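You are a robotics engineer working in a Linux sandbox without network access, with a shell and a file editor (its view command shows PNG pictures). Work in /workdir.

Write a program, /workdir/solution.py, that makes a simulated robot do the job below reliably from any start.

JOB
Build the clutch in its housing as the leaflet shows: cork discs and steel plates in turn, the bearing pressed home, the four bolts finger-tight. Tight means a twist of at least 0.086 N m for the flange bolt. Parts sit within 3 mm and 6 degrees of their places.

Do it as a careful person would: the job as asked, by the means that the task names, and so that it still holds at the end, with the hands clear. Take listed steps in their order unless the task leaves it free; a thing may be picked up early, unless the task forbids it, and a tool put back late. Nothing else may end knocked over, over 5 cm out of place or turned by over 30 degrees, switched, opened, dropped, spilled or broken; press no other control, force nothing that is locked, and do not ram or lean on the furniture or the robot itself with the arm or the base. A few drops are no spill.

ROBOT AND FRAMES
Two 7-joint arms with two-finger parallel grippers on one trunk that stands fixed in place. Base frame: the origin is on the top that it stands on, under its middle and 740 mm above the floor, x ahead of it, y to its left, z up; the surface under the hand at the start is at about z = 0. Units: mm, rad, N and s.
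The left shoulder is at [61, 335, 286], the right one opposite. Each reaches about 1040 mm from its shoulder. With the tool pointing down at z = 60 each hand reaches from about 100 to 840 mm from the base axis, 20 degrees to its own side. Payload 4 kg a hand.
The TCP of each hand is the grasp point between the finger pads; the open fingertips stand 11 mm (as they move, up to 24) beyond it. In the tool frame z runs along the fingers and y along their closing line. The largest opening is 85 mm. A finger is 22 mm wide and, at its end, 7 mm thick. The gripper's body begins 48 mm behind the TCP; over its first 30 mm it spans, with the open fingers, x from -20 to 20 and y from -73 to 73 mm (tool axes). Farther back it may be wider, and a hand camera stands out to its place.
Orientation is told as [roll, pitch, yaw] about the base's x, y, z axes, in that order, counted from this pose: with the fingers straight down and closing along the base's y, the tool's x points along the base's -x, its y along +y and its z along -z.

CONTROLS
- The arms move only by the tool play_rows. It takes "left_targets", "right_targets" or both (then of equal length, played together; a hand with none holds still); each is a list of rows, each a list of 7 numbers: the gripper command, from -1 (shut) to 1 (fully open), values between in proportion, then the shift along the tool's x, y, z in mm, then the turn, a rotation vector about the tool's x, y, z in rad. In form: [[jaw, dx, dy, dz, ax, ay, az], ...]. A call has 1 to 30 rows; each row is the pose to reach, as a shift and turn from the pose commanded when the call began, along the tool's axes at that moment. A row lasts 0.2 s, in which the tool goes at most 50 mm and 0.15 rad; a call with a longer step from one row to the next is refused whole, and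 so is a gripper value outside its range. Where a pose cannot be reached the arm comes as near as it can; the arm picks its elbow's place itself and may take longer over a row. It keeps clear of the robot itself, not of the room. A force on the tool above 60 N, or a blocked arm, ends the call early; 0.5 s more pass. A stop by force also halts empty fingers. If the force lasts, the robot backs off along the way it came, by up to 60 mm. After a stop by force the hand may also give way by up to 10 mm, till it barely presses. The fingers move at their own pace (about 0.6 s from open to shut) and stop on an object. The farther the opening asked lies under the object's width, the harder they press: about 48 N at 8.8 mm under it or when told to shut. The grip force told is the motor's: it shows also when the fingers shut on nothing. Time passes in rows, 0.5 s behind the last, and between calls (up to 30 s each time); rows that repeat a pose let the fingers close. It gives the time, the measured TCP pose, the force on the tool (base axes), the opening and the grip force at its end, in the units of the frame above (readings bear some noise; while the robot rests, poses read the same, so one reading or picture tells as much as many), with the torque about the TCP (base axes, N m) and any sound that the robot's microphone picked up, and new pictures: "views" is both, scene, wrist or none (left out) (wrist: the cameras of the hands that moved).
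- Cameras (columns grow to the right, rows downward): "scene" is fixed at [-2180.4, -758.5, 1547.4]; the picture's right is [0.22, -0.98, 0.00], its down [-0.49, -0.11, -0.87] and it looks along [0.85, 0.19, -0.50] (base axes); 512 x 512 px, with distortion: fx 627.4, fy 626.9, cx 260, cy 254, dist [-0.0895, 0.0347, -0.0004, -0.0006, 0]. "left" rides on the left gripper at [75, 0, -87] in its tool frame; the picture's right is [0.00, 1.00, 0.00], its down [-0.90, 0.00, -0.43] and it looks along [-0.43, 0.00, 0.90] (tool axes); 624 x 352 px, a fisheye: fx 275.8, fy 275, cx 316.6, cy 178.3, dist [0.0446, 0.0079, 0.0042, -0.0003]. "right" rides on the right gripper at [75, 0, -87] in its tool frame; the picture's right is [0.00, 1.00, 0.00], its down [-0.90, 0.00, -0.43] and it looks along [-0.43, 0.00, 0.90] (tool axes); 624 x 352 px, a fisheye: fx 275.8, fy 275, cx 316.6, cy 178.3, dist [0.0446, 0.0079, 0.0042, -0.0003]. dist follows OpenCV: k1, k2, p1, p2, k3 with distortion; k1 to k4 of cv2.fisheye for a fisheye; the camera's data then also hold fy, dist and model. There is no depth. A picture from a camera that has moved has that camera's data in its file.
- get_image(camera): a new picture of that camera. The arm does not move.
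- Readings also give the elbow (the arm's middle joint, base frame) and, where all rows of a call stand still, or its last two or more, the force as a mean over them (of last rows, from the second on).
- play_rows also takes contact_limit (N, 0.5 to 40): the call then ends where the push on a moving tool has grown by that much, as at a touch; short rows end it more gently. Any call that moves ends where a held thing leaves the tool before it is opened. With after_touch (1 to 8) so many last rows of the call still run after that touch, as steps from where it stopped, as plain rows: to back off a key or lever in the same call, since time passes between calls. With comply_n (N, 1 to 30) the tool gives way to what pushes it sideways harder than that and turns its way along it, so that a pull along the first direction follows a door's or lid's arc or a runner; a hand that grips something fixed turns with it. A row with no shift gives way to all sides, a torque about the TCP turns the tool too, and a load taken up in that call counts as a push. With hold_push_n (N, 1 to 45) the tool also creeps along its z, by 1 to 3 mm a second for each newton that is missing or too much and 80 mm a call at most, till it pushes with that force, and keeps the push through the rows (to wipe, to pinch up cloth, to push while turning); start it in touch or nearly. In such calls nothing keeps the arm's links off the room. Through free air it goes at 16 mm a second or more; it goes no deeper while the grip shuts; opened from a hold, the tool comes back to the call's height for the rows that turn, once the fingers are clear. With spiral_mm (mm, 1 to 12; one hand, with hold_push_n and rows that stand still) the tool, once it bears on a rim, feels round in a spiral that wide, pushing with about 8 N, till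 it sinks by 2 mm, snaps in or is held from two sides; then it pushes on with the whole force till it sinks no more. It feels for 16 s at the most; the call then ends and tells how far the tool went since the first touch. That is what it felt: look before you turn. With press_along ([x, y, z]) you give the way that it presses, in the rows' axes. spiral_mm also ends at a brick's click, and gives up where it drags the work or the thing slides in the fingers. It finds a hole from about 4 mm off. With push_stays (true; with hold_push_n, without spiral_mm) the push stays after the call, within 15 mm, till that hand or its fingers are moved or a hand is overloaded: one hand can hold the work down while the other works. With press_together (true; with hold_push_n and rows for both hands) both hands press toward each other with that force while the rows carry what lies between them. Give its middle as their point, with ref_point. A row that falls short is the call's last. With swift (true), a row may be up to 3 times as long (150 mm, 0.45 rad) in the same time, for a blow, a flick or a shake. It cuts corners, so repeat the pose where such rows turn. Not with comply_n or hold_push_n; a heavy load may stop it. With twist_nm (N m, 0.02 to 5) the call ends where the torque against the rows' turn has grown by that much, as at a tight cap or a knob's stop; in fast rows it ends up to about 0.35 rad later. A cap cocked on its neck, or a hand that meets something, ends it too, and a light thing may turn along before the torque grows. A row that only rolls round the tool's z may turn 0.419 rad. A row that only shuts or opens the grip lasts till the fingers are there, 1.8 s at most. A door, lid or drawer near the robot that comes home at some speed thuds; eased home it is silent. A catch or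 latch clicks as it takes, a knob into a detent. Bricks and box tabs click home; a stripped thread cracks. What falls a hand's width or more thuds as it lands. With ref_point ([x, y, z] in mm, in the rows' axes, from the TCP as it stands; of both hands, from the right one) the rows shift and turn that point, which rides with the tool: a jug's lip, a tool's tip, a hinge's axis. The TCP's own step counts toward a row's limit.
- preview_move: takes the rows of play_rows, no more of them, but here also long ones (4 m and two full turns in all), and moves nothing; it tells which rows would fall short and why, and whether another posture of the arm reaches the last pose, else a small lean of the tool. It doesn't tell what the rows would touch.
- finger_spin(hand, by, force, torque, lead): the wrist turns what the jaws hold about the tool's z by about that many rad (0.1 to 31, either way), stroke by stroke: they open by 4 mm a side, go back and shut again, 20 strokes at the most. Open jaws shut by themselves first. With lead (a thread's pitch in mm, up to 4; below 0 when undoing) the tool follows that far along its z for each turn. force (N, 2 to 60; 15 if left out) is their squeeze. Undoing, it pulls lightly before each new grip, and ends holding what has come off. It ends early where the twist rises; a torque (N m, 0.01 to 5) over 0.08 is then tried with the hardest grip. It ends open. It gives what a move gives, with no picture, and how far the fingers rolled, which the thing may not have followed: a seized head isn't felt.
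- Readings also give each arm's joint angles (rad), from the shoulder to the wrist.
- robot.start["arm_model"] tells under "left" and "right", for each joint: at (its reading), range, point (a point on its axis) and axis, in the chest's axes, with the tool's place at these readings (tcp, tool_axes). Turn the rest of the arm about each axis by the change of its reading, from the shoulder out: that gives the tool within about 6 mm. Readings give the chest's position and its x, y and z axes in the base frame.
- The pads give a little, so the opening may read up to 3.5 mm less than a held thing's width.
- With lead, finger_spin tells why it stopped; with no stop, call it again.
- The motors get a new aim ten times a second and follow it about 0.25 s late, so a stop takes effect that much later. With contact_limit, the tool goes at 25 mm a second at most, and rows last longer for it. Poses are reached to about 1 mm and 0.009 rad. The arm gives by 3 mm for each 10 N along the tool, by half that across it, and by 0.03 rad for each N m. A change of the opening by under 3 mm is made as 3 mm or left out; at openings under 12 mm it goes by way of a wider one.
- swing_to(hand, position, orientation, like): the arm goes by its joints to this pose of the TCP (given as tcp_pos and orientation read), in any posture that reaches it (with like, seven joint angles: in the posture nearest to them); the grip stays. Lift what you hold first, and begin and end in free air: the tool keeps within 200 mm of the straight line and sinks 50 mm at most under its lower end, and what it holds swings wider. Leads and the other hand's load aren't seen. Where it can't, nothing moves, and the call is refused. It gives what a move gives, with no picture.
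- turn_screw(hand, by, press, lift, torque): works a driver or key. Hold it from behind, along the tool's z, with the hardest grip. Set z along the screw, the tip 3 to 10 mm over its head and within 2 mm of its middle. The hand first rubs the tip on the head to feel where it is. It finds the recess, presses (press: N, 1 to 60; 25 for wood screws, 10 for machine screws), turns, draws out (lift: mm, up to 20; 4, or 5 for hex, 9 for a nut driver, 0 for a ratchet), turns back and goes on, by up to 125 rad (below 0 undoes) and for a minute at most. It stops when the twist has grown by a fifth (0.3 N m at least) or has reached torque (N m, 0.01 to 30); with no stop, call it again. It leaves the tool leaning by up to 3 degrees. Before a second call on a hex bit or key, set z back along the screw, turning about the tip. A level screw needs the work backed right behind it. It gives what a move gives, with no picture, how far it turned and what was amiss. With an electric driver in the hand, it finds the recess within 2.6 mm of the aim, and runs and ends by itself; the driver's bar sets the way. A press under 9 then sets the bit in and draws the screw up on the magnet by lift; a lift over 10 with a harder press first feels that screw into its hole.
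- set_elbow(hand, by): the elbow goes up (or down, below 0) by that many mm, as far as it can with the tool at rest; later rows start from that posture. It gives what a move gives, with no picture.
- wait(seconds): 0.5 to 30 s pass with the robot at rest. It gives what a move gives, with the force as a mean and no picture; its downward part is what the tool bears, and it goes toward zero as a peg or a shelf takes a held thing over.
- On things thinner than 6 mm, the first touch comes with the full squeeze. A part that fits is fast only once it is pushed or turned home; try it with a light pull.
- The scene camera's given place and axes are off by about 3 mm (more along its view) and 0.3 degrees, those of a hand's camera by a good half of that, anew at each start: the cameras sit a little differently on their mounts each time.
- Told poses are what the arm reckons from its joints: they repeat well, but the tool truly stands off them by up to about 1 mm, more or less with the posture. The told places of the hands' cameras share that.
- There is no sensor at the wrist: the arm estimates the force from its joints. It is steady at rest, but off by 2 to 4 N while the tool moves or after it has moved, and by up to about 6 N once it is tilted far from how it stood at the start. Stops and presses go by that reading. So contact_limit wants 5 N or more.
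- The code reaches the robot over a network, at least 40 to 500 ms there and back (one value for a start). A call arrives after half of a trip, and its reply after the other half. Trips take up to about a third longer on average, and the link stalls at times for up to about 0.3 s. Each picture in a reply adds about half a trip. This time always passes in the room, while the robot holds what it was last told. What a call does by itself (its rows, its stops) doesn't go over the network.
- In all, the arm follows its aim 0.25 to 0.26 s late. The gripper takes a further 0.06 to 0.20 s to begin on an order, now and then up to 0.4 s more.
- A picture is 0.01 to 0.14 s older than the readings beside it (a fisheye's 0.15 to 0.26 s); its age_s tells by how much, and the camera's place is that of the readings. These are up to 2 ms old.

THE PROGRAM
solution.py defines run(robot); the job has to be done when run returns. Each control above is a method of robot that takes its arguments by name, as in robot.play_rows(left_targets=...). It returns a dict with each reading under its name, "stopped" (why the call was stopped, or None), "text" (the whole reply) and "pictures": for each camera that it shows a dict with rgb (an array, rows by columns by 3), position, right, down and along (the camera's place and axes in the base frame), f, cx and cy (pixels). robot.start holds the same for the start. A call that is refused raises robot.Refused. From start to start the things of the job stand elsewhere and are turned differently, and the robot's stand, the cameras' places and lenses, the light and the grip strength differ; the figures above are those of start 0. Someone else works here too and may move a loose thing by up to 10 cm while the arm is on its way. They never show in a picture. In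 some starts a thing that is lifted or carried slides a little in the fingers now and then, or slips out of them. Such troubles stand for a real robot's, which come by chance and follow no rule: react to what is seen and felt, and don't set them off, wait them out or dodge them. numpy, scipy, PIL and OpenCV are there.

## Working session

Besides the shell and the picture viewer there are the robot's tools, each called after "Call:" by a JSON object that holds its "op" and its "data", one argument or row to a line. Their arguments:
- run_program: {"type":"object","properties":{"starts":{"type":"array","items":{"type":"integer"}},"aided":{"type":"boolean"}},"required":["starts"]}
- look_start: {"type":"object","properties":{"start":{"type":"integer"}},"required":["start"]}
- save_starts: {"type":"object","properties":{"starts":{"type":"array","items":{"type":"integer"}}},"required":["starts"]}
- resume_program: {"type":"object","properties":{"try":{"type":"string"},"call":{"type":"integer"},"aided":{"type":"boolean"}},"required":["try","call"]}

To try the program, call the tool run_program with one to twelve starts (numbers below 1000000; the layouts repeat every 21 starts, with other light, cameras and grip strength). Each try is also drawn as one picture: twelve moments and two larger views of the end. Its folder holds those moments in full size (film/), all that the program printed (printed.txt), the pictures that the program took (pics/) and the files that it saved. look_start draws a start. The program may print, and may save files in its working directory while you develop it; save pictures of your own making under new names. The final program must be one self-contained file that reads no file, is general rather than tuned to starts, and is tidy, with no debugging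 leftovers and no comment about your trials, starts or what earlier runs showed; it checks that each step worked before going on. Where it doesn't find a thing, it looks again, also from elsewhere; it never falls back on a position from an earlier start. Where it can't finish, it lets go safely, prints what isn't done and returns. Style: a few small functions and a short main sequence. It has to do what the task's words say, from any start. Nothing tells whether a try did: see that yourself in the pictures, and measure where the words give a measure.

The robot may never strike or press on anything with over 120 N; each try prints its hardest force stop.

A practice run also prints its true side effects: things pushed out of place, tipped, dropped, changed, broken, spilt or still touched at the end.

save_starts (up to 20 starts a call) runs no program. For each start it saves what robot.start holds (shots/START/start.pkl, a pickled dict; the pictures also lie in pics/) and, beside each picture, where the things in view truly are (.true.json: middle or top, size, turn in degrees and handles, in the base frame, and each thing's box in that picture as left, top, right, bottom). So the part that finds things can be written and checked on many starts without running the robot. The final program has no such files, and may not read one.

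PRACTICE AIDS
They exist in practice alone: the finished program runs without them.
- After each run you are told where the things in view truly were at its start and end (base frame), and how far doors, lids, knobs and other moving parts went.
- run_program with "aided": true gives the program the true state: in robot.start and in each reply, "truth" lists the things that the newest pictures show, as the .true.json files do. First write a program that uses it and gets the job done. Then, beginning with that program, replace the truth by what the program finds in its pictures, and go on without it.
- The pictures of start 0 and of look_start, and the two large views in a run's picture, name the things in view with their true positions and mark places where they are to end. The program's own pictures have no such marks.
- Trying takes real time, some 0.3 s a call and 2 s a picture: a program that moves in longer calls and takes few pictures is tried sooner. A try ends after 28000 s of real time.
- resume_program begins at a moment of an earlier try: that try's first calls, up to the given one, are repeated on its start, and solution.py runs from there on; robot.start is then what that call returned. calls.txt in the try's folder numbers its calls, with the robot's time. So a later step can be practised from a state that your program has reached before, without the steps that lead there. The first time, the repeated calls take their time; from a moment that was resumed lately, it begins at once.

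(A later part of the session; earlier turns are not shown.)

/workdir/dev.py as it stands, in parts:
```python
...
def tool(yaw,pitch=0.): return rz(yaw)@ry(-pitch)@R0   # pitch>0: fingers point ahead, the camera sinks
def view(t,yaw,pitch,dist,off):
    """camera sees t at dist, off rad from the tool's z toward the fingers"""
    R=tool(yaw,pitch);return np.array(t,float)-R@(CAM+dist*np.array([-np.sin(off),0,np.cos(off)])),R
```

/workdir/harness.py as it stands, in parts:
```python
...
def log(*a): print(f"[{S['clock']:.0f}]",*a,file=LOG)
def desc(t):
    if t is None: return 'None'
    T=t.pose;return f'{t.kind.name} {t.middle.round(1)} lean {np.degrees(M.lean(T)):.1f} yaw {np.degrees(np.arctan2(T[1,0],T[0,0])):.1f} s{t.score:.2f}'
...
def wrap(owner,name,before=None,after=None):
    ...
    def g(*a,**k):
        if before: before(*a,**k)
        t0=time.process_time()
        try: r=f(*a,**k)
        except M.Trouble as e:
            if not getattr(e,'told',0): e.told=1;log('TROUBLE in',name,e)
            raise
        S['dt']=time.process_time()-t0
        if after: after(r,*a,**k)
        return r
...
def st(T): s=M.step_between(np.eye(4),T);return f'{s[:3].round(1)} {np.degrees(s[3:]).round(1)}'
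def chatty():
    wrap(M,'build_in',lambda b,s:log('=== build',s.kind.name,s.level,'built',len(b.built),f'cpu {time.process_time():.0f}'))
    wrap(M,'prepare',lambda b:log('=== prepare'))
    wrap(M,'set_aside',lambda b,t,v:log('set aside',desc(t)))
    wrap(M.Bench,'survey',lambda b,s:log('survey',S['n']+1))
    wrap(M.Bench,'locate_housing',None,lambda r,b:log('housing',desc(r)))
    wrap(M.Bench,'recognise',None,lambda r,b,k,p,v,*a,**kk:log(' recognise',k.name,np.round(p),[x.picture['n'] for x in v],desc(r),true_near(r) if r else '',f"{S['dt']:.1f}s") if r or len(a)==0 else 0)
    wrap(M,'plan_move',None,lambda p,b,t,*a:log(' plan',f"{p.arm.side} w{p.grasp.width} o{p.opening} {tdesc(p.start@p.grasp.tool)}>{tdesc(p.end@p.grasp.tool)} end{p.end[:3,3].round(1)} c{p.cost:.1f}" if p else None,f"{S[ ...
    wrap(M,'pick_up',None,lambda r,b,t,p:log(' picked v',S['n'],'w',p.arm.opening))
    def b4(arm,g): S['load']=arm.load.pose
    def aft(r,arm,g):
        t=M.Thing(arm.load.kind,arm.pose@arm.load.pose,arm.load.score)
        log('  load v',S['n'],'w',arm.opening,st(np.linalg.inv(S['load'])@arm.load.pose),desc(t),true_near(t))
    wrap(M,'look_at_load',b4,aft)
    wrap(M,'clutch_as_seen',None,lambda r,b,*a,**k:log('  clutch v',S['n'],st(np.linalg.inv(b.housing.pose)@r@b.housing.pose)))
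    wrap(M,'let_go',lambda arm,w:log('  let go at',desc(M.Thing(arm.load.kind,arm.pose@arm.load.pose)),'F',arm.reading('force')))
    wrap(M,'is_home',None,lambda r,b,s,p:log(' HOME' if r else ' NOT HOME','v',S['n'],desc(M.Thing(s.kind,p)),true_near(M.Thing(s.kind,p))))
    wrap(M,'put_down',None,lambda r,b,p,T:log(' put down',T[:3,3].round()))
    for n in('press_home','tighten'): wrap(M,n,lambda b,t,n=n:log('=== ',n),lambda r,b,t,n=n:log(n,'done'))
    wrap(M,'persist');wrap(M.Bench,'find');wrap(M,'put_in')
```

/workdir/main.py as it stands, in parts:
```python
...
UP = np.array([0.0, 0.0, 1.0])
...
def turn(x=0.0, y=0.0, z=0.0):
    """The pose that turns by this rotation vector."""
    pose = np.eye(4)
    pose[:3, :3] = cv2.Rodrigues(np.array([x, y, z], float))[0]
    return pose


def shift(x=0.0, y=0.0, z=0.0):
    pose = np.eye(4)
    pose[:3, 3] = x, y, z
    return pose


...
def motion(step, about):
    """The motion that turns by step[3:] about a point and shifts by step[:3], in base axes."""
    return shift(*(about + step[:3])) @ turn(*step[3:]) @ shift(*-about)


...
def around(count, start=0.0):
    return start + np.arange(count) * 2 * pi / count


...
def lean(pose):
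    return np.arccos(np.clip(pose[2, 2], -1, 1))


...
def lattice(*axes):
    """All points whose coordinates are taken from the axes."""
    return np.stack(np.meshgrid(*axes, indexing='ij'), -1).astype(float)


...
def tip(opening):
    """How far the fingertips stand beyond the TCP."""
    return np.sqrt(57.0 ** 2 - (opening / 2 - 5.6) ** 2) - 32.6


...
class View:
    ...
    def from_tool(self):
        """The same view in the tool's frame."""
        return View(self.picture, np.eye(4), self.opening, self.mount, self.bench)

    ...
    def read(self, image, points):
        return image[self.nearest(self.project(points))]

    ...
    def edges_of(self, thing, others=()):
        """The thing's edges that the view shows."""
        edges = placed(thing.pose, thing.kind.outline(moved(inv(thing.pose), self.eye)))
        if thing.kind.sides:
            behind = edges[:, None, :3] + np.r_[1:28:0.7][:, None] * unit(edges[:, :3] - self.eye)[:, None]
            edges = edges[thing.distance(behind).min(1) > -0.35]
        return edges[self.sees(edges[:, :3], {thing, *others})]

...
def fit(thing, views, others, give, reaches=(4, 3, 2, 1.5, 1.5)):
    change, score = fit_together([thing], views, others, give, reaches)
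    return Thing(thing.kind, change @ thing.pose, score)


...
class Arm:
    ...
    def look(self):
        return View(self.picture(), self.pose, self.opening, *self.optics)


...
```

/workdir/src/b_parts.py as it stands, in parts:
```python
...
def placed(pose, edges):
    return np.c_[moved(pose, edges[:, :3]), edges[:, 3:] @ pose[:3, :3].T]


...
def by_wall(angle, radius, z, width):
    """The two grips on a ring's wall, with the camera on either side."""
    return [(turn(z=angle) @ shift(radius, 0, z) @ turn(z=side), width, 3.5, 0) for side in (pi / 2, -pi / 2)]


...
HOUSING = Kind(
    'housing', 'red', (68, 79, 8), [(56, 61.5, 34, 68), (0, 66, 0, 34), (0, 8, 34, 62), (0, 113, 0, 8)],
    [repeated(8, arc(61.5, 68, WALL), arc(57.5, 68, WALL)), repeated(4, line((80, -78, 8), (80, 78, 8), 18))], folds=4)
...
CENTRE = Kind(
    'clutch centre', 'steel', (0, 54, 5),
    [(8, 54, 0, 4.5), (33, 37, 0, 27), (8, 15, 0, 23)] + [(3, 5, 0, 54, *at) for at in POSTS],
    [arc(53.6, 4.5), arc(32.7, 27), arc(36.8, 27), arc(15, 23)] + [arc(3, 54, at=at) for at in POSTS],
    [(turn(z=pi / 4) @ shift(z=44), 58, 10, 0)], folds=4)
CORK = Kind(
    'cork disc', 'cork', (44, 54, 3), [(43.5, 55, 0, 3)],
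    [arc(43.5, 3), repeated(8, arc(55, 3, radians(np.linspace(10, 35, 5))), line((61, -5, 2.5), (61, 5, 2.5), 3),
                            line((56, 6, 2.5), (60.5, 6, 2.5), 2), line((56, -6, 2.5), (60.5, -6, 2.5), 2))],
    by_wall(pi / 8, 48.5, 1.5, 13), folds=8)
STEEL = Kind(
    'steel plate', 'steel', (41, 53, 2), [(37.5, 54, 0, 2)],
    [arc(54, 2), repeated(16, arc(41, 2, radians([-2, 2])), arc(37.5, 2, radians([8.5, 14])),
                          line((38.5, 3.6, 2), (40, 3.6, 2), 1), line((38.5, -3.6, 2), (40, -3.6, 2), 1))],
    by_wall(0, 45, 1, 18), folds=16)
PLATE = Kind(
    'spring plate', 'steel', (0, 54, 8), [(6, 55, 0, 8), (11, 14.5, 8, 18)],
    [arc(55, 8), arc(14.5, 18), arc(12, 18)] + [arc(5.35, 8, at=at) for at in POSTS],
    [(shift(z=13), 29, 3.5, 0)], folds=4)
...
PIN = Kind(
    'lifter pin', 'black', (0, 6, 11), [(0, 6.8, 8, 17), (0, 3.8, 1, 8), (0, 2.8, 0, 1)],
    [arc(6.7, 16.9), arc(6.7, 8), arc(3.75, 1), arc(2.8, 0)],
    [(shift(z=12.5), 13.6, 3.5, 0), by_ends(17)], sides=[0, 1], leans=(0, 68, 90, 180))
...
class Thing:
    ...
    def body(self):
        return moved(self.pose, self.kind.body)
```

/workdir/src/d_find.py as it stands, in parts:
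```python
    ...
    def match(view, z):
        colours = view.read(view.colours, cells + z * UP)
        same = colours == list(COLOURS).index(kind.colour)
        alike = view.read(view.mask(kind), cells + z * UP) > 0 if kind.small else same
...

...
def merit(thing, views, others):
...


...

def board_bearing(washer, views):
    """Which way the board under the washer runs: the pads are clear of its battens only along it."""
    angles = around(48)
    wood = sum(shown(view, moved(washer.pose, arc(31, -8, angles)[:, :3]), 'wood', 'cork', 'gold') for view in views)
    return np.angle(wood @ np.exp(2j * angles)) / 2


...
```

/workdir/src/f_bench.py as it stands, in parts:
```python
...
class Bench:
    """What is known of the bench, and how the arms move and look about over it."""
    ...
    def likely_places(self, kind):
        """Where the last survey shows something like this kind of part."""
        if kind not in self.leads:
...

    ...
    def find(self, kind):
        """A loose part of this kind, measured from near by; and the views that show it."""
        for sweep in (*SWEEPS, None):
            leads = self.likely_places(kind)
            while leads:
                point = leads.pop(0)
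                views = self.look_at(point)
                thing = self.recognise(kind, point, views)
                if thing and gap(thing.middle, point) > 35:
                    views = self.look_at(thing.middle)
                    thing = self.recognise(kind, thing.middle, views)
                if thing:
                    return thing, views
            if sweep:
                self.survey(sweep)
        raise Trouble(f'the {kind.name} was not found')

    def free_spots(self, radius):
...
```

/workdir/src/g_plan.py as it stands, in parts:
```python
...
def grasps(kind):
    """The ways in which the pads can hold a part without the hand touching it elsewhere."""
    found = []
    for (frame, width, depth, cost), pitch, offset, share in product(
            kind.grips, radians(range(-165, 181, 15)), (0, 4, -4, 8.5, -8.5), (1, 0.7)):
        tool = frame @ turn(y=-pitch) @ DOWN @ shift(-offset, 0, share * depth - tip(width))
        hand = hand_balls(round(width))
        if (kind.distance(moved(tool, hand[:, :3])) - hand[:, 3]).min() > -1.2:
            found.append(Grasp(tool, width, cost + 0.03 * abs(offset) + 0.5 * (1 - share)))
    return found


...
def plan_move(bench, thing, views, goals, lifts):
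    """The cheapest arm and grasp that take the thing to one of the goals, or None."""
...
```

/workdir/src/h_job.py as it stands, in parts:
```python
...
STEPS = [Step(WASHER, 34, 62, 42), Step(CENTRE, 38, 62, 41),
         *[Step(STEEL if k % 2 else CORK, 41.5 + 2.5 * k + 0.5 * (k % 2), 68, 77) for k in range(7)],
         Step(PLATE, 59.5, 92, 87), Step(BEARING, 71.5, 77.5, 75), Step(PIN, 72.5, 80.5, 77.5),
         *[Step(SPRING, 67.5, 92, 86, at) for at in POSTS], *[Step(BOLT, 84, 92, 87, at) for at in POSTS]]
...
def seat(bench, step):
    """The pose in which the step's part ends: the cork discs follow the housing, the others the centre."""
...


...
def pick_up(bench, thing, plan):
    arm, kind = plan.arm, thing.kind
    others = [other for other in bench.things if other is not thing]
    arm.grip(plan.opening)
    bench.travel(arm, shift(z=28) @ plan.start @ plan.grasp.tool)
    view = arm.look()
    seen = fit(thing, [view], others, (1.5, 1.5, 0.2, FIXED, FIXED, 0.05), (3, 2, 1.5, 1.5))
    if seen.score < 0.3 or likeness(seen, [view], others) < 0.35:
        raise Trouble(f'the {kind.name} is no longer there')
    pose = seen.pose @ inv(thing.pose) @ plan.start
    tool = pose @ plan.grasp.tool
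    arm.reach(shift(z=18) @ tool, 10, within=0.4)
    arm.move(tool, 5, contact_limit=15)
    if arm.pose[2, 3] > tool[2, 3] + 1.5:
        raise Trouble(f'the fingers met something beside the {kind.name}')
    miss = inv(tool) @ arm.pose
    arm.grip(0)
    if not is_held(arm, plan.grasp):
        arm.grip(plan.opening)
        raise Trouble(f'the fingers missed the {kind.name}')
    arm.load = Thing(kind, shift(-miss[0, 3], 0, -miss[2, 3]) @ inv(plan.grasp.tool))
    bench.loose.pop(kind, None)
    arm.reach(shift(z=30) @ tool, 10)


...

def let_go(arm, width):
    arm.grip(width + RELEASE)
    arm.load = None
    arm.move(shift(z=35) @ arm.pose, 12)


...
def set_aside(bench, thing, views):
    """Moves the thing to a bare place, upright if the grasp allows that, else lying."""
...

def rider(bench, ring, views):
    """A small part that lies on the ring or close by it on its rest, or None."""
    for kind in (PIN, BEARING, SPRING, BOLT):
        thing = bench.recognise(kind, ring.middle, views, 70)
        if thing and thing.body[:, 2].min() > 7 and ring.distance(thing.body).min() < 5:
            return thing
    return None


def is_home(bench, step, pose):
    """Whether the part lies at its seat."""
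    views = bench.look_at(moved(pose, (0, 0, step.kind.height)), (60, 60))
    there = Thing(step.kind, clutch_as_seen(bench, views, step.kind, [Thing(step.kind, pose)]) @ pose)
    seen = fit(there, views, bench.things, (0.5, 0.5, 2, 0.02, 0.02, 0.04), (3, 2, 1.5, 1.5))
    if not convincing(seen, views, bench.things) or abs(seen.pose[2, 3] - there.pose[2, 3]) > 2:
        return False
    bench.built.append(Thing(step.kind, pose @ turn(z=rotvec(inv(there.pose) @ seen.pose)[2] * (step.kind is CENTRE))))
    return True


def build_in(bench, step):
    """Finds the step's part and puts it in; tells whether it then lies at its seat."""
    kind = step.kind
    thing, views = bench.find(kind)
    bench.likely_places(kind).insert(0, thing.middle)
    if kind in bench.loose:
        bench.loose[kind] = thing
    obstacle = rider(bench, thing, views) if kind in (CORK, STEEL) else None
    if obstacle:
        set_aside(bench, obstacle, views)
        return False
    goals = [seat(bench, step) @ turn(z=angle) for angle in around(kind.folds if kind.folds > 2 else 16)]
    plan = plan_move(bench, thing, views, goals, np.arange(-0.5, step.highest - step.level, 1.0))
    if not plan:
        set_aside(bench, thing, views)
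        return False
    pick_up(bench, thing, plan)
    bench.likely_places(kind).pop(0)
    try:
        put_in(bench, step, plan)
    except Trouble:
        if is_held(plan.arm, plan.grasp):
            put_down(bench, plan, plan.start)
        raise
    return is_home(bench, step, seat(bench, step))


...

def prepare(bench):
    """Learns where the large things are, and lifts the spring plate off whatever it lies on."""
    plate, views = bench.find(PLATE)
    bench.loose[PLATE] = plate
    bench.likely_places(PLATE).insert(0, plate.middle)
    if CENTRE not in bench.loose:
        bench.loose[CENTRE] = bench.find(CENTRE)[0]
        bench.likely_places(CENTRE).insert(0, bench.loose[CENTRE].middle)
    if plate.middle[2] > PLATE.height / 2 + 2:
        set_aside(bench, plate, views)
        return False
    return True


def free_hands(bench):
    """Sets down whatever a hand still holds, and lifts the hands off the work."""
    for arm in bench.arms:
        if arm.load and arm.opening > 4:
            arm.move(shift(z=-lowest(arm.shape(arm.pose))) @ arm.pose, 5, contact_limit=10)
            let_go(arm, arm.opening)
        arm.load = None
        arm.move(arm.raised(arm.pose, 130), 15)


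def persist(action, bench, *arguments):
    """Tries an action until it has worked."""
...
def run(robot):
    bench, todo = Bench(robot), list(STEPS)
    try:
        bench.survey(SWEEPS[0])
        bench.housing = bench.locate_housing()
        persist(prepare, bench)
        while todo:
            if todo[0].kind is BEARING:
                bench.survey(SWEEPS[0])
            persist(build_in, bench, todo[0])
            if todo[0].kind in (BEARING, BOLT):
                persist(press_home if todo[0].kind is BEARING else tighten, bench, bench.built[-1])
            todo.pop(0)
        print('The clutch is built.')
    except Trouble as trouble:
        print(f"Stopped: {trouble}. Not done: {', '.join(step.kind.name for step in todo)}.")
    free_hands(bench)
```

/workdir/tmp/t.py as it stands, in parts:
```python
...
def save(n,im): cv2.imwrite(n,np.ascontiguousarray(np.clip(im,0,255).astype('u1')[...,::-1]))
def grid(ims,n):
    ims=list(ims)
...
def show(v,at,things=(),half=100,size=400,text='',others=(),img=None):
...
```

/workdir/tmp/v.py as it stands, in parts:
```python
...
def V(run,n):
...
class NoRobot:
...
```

View /workdir/tmp/a.png

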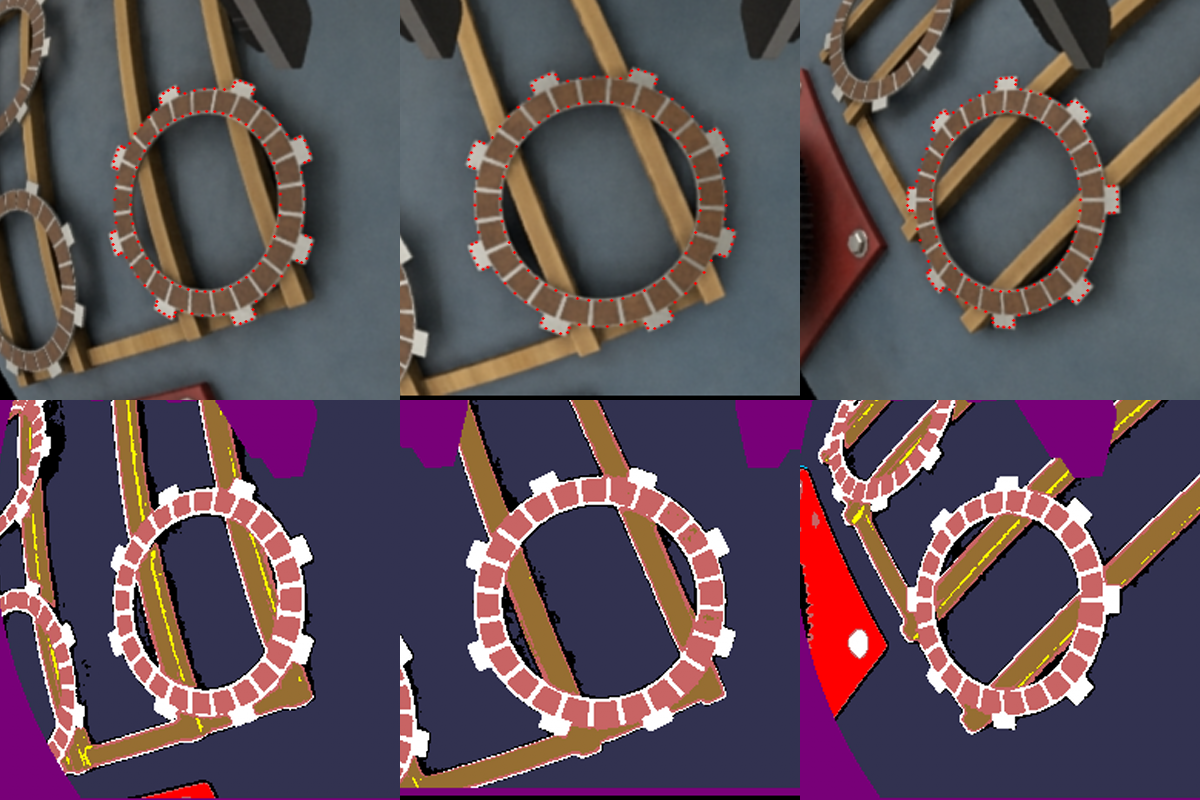

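```bash
cd /workdir; python - <<'E'
def sub(p,a,b):
    s=open(p).read();assert a in s,(p,a);open(p,'w').write(s.replace(a,b))
sub('src/b_parts.py',"by_wall(pi / 8, 48.5, 1.5, 13), folds=8)","by_wall(0, 51.5, 1.5, 19) + by_wall(pi / 8, 48.5, 1.5, 13), folds=8)")
sub('src/g_plan.py','''    found = []
    for (frame, width, depth, cost), pitch, offset, share in product(
            kind.grips, radians(range(-165, 181, 15)), (0, 4, -4, 8.5, -8.5), (1, 0.7)):
''','''    found, offsets = [], (0,) if kind in (CORK, STEEL) else (0, 4, -4, 8.5, -8.5)
    for (frame, width, depth, cost), pitch, offset, share in product(
            kind.grips, radians(range(-165, 181, 15)), offsets, (1, 0.7)):
''')
p='src/h_job.py';s=open(p).read()
i=s.index('def rider');j=s.index('def is_home');s=s[:i]+s[j:]
s=s.replace('''    obstacle = rider(bench, thing, views) if kind in (CORK, STEEL) else None
    if obstacle:
        set_aside(bench, obstacle, views)
        return False
''','')
s=s.replace('''    bench.likely_places(kind).insert(0, thing.middle)
    if kind in bench.loose:
        bench.loose[kind] = thing
    goals''','''    goals''')
i=s.index('def prepare');j=s.index('def free_hands')
s=s[:i]+'''def lies_free(bench, kind):
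    """Tells whether this part lies on the bare bench; lifts it off whatever else it lies on."""
    thing, views = bench.find(kind)
    on_bench = thing.body[:, 2].min() < 3 and (kind.small or lean(thing.pose) < 0.05)
    if not on_bench:
        set_aside(bench, thing, views)
    return on_bench


'''+s[j:]
s=s.replace('''        persist(prepare, bench)
''','''        for kind in (CENTRE, PLATE, PIN):
            persist(lies_free, bench, kind)
''')
i=s.index('    view = arm.look()\n    give');j=s.index('def let_go')
s=s[:i]+'''    view = arm.look()
    arm.load = in_fingers(arm.load, view.from_tool())
    return view


'''+s[j:]
open(p,'w').write(s)
sub('src/f_bench.py','''                if thing:
                    return thing, views
''','''                if thing:
                    leads.insert(0, thing.middle)
                    if kind in (CENTRE, PLATE):
                        self.loose[kind] = thing
                    return thing, views
''')
sub('src/d_find.py','''def board_bearing''','''def in_fingers(load, view):
    """The held part, fitted to a view in the tool's frame: where it is thought to be, unless it has plainly slid."""
    kind, pads = load.kind, (tip(view.opening) - 3) * UP
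    give = (0.7, 0.3, 0.7, 0.02, 0.1, 0.03) if kind.small else (2, 2, 2, 0.08, 0.08, 0.08)
    edges, guesses = view.edges_of(load), []
    offsets = lattice(np.arange(-6, 6.1), [0], np.arange(-3, 8.1)).reshape(-1, 3)
    for pitch, yaw in product(np.linspace(-0.3, 0.3, 11), [0] if kind.small else np.linspace(-0.09, 0.09, 5)):
        change = motion(np.array([0, 0, 0, 0, pitch, yaw]), pads)
        matches = view.match(placed(change, edges), offsets, kind)
        guesses.append((matches.max(), Thing(kind, shift(*offsets[matches.argmax()]) @ change @ load.pose)))
    stayed, slid = (fit(guess, [view], [], give) for guess in (load, max(guesses, key=first)[1]))
    return slid if merit(slid, [view], []) > merit(stayed, [view], []) + 0.08 else stayed


def board_bearing''')
sub('harness.py',"wrap(M,'prepare',lambda b:log('=== prepare'))","wrap(M,'lies_free',lambda b,k:log('=== lies free',k.name))")
E
sh build.sh; cd tmp; cat > a.py <<'E'
from v import *
R='018_start1';b=Bench(NoRobot());b.housing=Thing(HOUSING,shift(276,0,0));b.leaflet=shift(700)
vs=[V(R,n) for n in (54,55,56)]
for yaw in (3.1,):
  t=Thing(CORK,shift(396.3,164.5,12)@turn(z=radians(yaw)));st=STEPS[2];t0=time.time()
  pl=plan_move(b,t,vs,[seat(b,st)@turn(z=a) for a in around(8)],np.arange(-.5,st.highest-st.level,1.));print(pl.cost,pl.grasp.width,pl.opening,(pl.start@pl.grasp.tool)[:3,3],time.time()-t0)
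v=V(R,42);t=Thing(CORK,inv(v.tool)@shift(275,1,85)@turn(z=radians(-44.4)));t0=time.time();f=in_fingers(t,v.from_tool());print(desc(Thing(CORK,v.tool@f.pose,f.score)),time.time()-t0)
save('a.png',grid([show(v.from_tool(),f.middle,[f],200,600),show(V(R,50),(276,0,88),[],200,600)],2))
E
python a.py
```

```text
1.801972521949808 19 31 [399.09 113.08  34.27] 1.4032998085021973
cork disc [277.2   5.   86.9] lean 0.3 yaw -48.9 s0.88 0.29061055183410645
```

View /workdir/tmp/a.png

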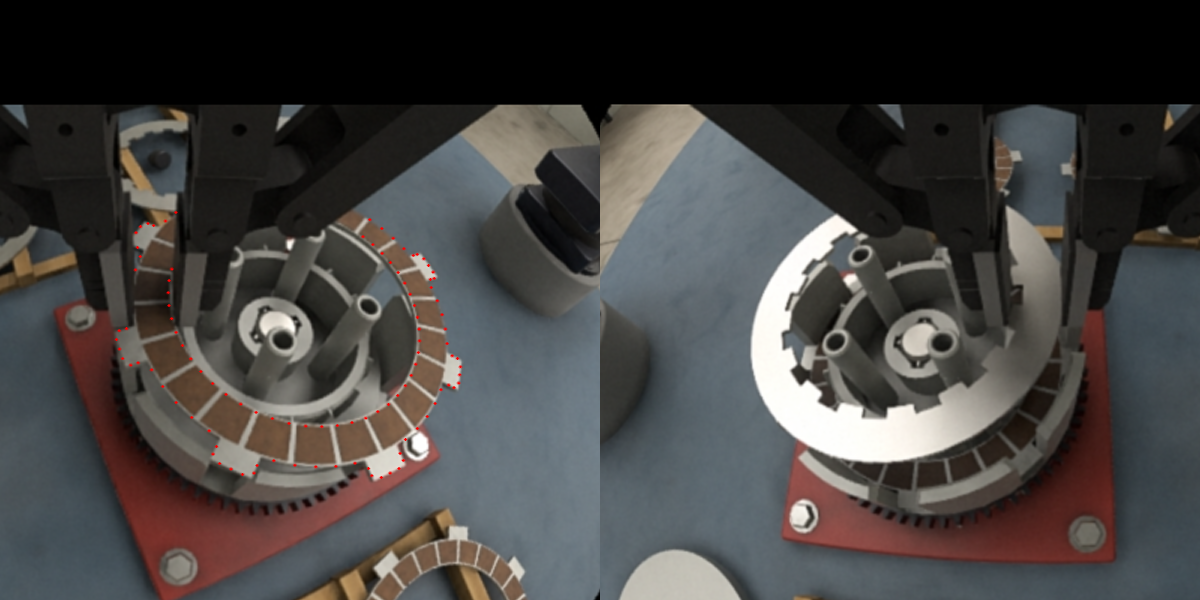

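```bash
cd /workdir; cat >> harness.py <<'E'
def lenient(tries=3):
    M.TRIES=tries;f=M.persist
    def g(action,b,*a):
        try: f(action,b,*a)
        except M.Trouble as e: log('GAVE UP',e)
    M.persist=g
    M.print=lambda *a:log('PRINT',*a)
E
cat > solution.py <<'E'
import sys;sys.path.insert(0,'/workdir')
from harness import *
chatty();lenient()
@guarded
def run(robot):
    M.run(robot);log('END',f'cpu {time.process_time():.0f}')
E
```

```text
(no output)
```

Call:
{"op": "run_program", "data": {
  "starts": [1,0,5,9],
  "aided": true
}}

```text
start 1: the program ran to its end; ended at 5539 s after 2990 calls; force stops 3, the hardest at 75 N; side effects: none; picture: runs/019_start1/film.png
truly, at the start (base frame, mm): thrust washer middle [418.0, 425.0, 18.0], turned -90.0 degrees; clutch centre middle [435.0, -23.0, 27.0], turned -90.0 degrees; cork disc middle [246.0, 165.0, 14.0], turned -78.0 degrees; plain steel plate middle [244.0, -168.0, 13.0], turned -83.0 degrees; cork disc middle [246.0, 315.0, 14.0], turned -60.0 degrees; plain steel plate middle [243.0, -318.0, 13.0], turned -69.0 degrees; cork disc middle [396.0, 165.0, 14.0], turned -42.0 degrees; plain steel plate middle [394.0, -169.0, 13.0], turned -55.0 degrees; cork disc middle [396.0, 315.0, 14.0], turned -24.0 degrees; spring plate middle [137.0, -152.0, 9.0], turned 92.0 degrees; lifter pin middle [252.0, -182.0, 7.0], turned 44.0 degrees; green spring middle [212.0, 513.0, 12.0], turned 142.0 degrees; green spring middle [501.0, 287.0, 12.0], turned 88.0 degrees; green spring middle [585.0, 388.0, 12.0], turned -111.0 degrees; green spring middle [351.0, 496.0, 12.0], turned -172.0 degrees; release bearing middle [540.0, -216.0, 5.0], turned 41.0 degrees
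truly, at the end (base frame, mm): clutch centre middle [276.0, 0.0, 65.0], turned -92.0 degrees; cork disc middle [246.0, 166.0, 14.0], turned -78.0 degrees; cork disc middle [275.0, -2.0, 69.0], turned -106.0 degrees; cork disc middle [276.0, 0.0, 53.0], turned 134.0 degrees; plain steel plate middle [276.0, 0.0, 50.0], turned 21.0 degrees; cork disc middle [276.0, 0.0, 44.0], turned -136.0 degrees; spring plate middle [362.0, 23.0, 46.0], turned 19.0 degrees; lifter pin middle [252.0, -182.0, 7.0], turned 44.0 degrees; green spring middle [241.0, 92.0, 8.0], turned 72.0 degrees; green spring middle [215.0, 93.0, 12.0], turned -171.0 degrees; green spring middle [349.0, 129.0, 8.0], turned 19.0 degrees; green spring middle [140.0, 102.0, 8.0], turned -141.0 degrees; release bearing middle [539.0, -203.0, 5.0], turned 37.0 degrees; flange bolt middle [259.0, 18.0, 90.0], turned 96.0 degrees; disc rest middle [321.0, 238.0, 6.0], turned -90.0 degrees; plate rest middle [319.0, -241.0, 6.0], turned -90.0 degrees

start 0: the program ran to its end; ended at 6786 s after 3690 calls; force stops 7, the hardest at 69 N; side effects: cl spring on the floor; picture: runs/019_start0/film.png
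truly, at the start (base frame, mm): thrust washer middle [368.0, 175.0, 18.0], turned -90.0 degrees; clutch centre middle [370.0, -248.0, 27.0], turned -97.0 degrees; cork disc middle [196.0, -85.0, 14.0], turned -78.0 degrees; plain steel plate middle [205.0, -411.0, 13.0], turned -82.0 degrees; cork disc middle [196.0, 65.0, 14.0], turned -60.0 degrees; plain steel plate middle [207.0, -561.0, 13.0], turned -68.0 degrees; cork disc middle [346.0, -85.0, 14.0], turned -42.0 degrees; plain steel plate middle [355.0, -409.0, 13.0], turned -54.0 degrees; cork disc middle [346.0, 65.0, 14.0], turned -24.0 degrees; spring plate middle [93.0, -513.0, 9.0], turned -134.0 degrees; lifter pin middle [198.0, -561.0, 7.0], turned 105.0 degrees; green spring middle [287.0, 243.0, 12.0], turned 49.0 degrees; green spring middle [245.0, 239.0, 12.0], turned 136.0 degrees; green spring middle [81.0, -45.0, 12.0], turned -151.0 degrees; green spring middle [-10.0, 204.0, 12.0], turned -14.0 degrees; release bearing middle [433.0, -705.0, 5.0], turned -156.0 degrees
truly, at the end (base frame, mm): clutch centre middle [226.0, -250.0, 65.0], turned -180.0 degrees; cork disc middle [236.0, -250.0, 69.0], turned -82.0 degrees; cork disc middle [225.0, -251.0, 71.0], turned -46.0 degrees; plain steel plate middle [216.0, -252.0, 75.0], turned -46.0 degrees; cork disc middle [346.0, 64.0, 14.0], turned -24.0 degrees; spring plate middle [225.0, -250.0, 86.0], turned -90.0 degrees; lifter pin middle [225.0, -252.0, 95.0], turned -176.0 degrees; green spring middle [207.0, -267.0, 96.0], turned 113.0 degrees; green spring middle [412.0, -258.0, 8.0], turned 93.0 degrees; green spring middle [335.0, -225.0, 8.0], turned -11.0 degrees; release bearing middle [377.0, -237.0, 5.0], turned -123.0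 degrees; flange bolt middle [343.0, -758.0, 10.0], turned 168.0 degrees; flange bolt middle [245.0, -725.0, 10.0], turned 29.0 degrees; flange bolt middle [581.0, -528.0, 10.0], turned 113.0 degrees; flange bolt middle [76.0, -764.0, 10.0], turned -106.0 degrees; plate rest middle [282.0, -483.0, 6.0], turned -89.0 degrees

start 5: the program ran to its end; ended at 6318 s after 3294 calls; force stops 1, the hardest at 73 N; side effects: none; picture: runs/019_start5/film.png
truly, at the start (base frame, mm): thrust washer middle [390.0, 541.0, 18.0], turned -96.0 degrees; clutch centre middle [468.0, 86.0, 27.0], turned 84.0 degrees; cork disc middle [246.0, 265.0, 14.0], turned -78.0 degrees; plain steel plate middle [246.0, -65.0, 13.0], turned -83.0 degrees; cork disc middle [246.0, 415.0, 14.0], turned -60.0 degrees; plain steel plate middle [246.0, -215.0, 13.0], turned -69.0 degrees; cork disc middle [396.0, 265.0, 14.0], turned -42.0 degrees; plain steel plate middle [396.0, -65.0, 13.0], turned -55.0 degrees; cork disc middle [396.0, 415.0, 14.0], turned -24.0 degrees; spring plate middle [374.0, -76.0, 23.0], turned -108.0 degrees; lifter pin middle [274.0, -101.0, 23.0], turned -53.0 degrees; green spring middle [295.0, 555.0, 20.0], turned -174.0 degrees; green spring middle [126.0, 558.0, 12.0], turned 1.0 degrees; green spring middle [535.0, 361.0, 12.0], turned -102.0 degrees; green spring middle [203.0, 656.0, 12.0], turned -152.0 degrees; release bearing middle [514.0, -264.0, 5.0], turned -163.0 degrees
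truly, at the end (base frame, mm): thrust washer middle [391.0, 540.0, 18.0], turned -96.0 degrees; clutch centre middle [276.0, 100.0, 65.0], turned 90.0 degrees; cork disc middle [246.0, 265.0, 14.0], turned -78.0 degrees; cork disc middle [276.0, 100.0, 43.0], turned -89.0 degrees; cork disc middle [276.0, 100.0, 56.0], turned 45.0 degrees; spring plate middle [276.0, 100.0, 69.0], turned -90.0 degrees; lifter pin middle [276.0, 101.0, 80.0], turned -35.0 degrees; green spring middle [298.0, 61.0, 76.0], turned -142.0 degrees; green spring middle [167.0, 207.0, 8.0], turned -135.0 degrees; release bearing middle [276.0, 100.0, 75.0], turned -82.0 degrees; flange bolt middle [129.0, -44.0, 10.0], turned 124.0 degrees; flange bolt middle [203.0, -427.0, 10.0], turned 134.0 degrees; flange bolt middle [486.0, -317.0, 10.0], turned -98.0 degrees; flange bolt middle [134.0, -270.0, 10.0], turned -166.0 degrees; plate rest middle [321.0, -138.0, 6.0], turned -90.0 degrees; disc rest middle [321.0, 338.0, 6.0], turned -90.0 degrees

start 9: the program ran to its end; ended at 5516 s after 2974 calls; force stops 1, the hardest at 65 N; side effects: none; picture: runs/019_start9/film.png
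truly, at the start (base frame, mm): thrust washer middle [400.0, 149.0, 18.0], turned -87.0 degrees; clutch centre middle [427.0, -314.0, 27.0], turned -72.0 degrees; cork disc middle [246.0, -135.0, 14.0], turned -78.0 degrees; plain steel plate middle [253.0, -466.0, 13.0], turned -86.0 degrees; cork disc middle [246.0, 15.0, 14.0], turned -60.0 degrees; plain steel plate middle [245.0, -615.0, 13.0], turned -72.0 degrees; cork disc middle [396.0, -135.0, 14.0], turned -42.0 degrees; plain steel plate middle [403.0, -474.0, 13.0], turned -58.0 degrees; cork disc middle [396.0, 15.0, 14.0], turned -24.0 degrees; spring plate middle [277.0, -482.0, 23.0], turned 133.0 degrees; lifter pin middle [312.0, -753.0, 9.0], turned 81.0 degrees; green spring middle [532.0, 96.0, 12.0], turned -144.0 degrees; green spring middle [173.0, 229.0, 12.0], turned -126.0 degrees; green spring middle [535.0, 16.0, 12.0], turned -75.0 degrees; green spring middle [62.0, 93.0, 12.0], turned 10.0 degrees; release bearing middle [490.0, -588.0, 5.0], turned -70.0 degrees
truly, at the end (base frame, mm): clutch centre middle [276.0, -300.0, 65.0], turned -91.0 degrees; cork disc middle [246.0, -135.0, 14.0], turned -78.0 degrees; cork disc middle [276.0, -300.0, 56.0], turned 135.0 degrees; cork disc middle [276.0, -300.0, 44.0], turned 180.0 degrees; spring plate middle [276.0, -300.0, 69.0], turned -92.0 degrees; lifter pin middle [312.0, -753.0, 9.0], turned 81.0 degrees; green spring middle [259.0, -283.0, 80.0], turned 88.0 degrees; green spring middle [304.0, -304.0, 76.0], turned 160.0 degrees; green spring middle [261.0, -258.0, 76.0], turned -13.0 degrees; flange bolt middle [140.0, -846.0, 10.0], turned 131.0 degrees; flange bolt middle [82.0, -411.0, 10.0], turned 6.0 degrees;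 flange bolt middle [556.0, -693.0, 10.0], turned 133.0 degrees; flange bolt middle [387.0, -797.0, 10.0], turned -93.0 degrees; bolt board middle [289.0, -723.0, 10.0], turned -1.0 degrees; plate rest middle [324.0, -543.0, 6.0], turned -93.0 degrees; blue ringed silver gear middle [286.0, 840.0, 6.0], turned 163.0 degrees
```

```bash
cd /workdir; for s in 1 0 5 9; do echo "#### $s"; grep -E "===|TROUBLE|GAVE|HOME|END|Trace" runs/019_start$s/log.txt | sed -E 's/ built [0-9]+ cpu [0-9]+//; s/ lean.*//; s/=== build /B /; s/TROUBLE in //; s/ v [0-9]+ .*//' | cut -c1-70 | head -42 | tr '\n' '|'; echo; done
```

```text
#### 1
[83] === lies free clutch centre|[112] === lies free spring plate|[145] === lies free lifter pin|[165] B thrust washer 34|[221]  HOME|[221] B clutch centre 38|[278]  HOME|[278] B cork disc 41.5|[335]  HOME|[335] B steel plate 44.5|[396]  NOT HOME|[396] B steel plate 44.5|[450]  NOT HOME|[450] B steel plate 44.5|[505]  NOT HOME|[505] persist too many tries failed|[505] GAVE UP too many tries failed|[505] B cork disc 46.5|[573]  HOME|[573] B steel plate 49.5|[1007] find the steel plate was not found|[1012] B steel plate 49.5|[1435] find the steel plate was not found|[1443] B steel plate 49.5|[1897] find the steel plate was not found|[1901] persist too many tries failed|[1901] GAVE UP too many tries failed|[1901] B cork disc 51.5|[1922] pick_up the right arm has no clear way|[1924] B cork disc 51.5|[1978]  HOME|[1978] B steel plate 54.5|[2431] find the steel plate was not found|[2436] B steel plate 54.5|[2864] find the steel plate was not found|[2870] B steel plate 54.5|[3326] find the steel plate was not found|[3337] persist too many tries failed|[3337] GAVE UP too many tries failed|[3337] B cork disc 56.5|[3353] set_aside no grasp was found for the cork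 disc|[3363] B cork disc 56.5|
#### 0
[78] === lies free clutch centre|[124] === lies free spring plate|[149] === lies free lifter pin|[170] B thrust washer 34|[266]  NOT HOME|[266] B thrust washer 34|[616] find the thrust washer was not found|[619] B thrust washer 34|[949] find the thrust washer was not found|[952] persist too many tries failed|[952] GAVE UP too many tries failed|[952] B clutch centre 38|[1027]  HOME|[1027] B cork disc 41.5|[1087]  HOME|[1087] B steel plate 44.5|[1184]  HOME|[1184] B cork disc 46.5|[1240]  NOT HOME|[1240] B cork disc 46.5|[1290]  HOME|[1290] B steel plate 49.5|[1368]  NOT HOME|[1368] B steel plate 49.5|[1441]  NOT HOME|[1441] B steel plate 49.5|[1593] find the left arm was stopped: stopped in row 2 (left hand): th|[1595] persist too many tries failed|[1595] GAVE UP too many tries failed|[1595] B cork disc 51.5|[1637] put_in the left arm fell short|[1660] B cork disc 51.5|[1671] set_aside no grasp was found for the cork disc|[1680] B cork disc 51.5|[1691] set_aside no grasp was found for the cork disc|[1700] persist too many tries failed|[1700] GAVE UP too many tries failed|[1700] B steel plate 54.5|[2249] find the steel plate was not found|[2257] B steel plate 54.5|[2353] find the left arm was stopped: stopped in row 2 (left hand): th|[2354] B steel plate 54.5|
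#### 5
[80] === lies free clutch centre|[116] === lies free spring plate|[167] === lies free spring plate|[178] === lies free lifter pin|[260] === lies free lifter pin|[272] B thrust washer 34|[379] put_in the thrust washer does not go in|[393] B thrust washer 34|[404] set_aside no grasp was found for the thrust washer|[409] B thrust washer 34|[418] set_aside no grasp was found for the thrust washer|[423] persist too many tries failed|[423] GAVE UP too many tries failed|[423] B clutch centre 38|[486]  HOME|[486] B cork disc 41.5|[555]  HOME|[555] B steel plate 44.5|[614]  NOT HOME|[614] B steel plate 44.5|[666]  NOT HOME|[666] B steel plate 44.5|[735]  NOT HOME|[735] persist too many tries failed|[735] GAVE UP too many tries failed|[735] B cork disc 46.5|[758] set_aside no grasp was found for the cork disc|[767] B cork disc 46.5|[775] set_aside no grasp was found for the cork disc|[782] B cork disc 46.5|[791] set_aside no grasp was found for the cork disc|[800] persist too many tries failed|[800] GAVE UP too many tries failed|[800] B steel plate 49.5|[1305] find the steel plate was not found|[1309] B steel plate 49.5|[1784] find the steel plate was not found|[1788] B steel plate 49.5|[2241] find the steel plate was not found|[2246] persist too many tries failed|[2246] GAVE UP too many tries failed|[2246] B cork disc 51.5|
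#### 9
[76] === lies free clutch centre|[107] === lies free spring plate|[165] === lies free spring plate|[176] === lies free lifter pin|[426] find no camera gets near enough|[438] === lies free lifter pin|[438] find no camera gets near enough|[438] === lies free lifter pin|[535] find no camera gets near enough|[545] persist too many tries failed|[545] GAVE UP too many tries failed|[545] B thrust washer 34|[611]  HOME|[611] B clutch centre 38|[669]  HOME|[669] B cork disc 41.5|[740]  HOME|[740] B steel plate 44.5|[822]  NOT HOME|[822] B steel plate 44.5|[893]  NOT HOME|[893] B steel plate 44.5|[987]  NOT HOME|[987] persist too many tries failed|[987] GAVE UP too many tries failed|[987] B cork disc 46.5|[998] set_aside no grasp was found for the cork disc|[1008] B cork disc 46.5|[1016] set_aside no grasp was found for the cork disc|[1026] B cork disc 46.5|[1091]  NOT HOME|[1091] persist too many tries failed|[1091] GAVE UP too many tries failed|[1091] B steel plate 49.5|[1612] find the steel plate was not found|[1618] B steel plate 49.5|[1993] find the right arm was stopped: stopped (right hand): the force|[1995] B steel plate 49.5|[2457] find the steel plate was not found|[2464] persist too many tries failed|[2464] GAVE UP too many tries failed|[2464] B cork disc 51.5|
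```

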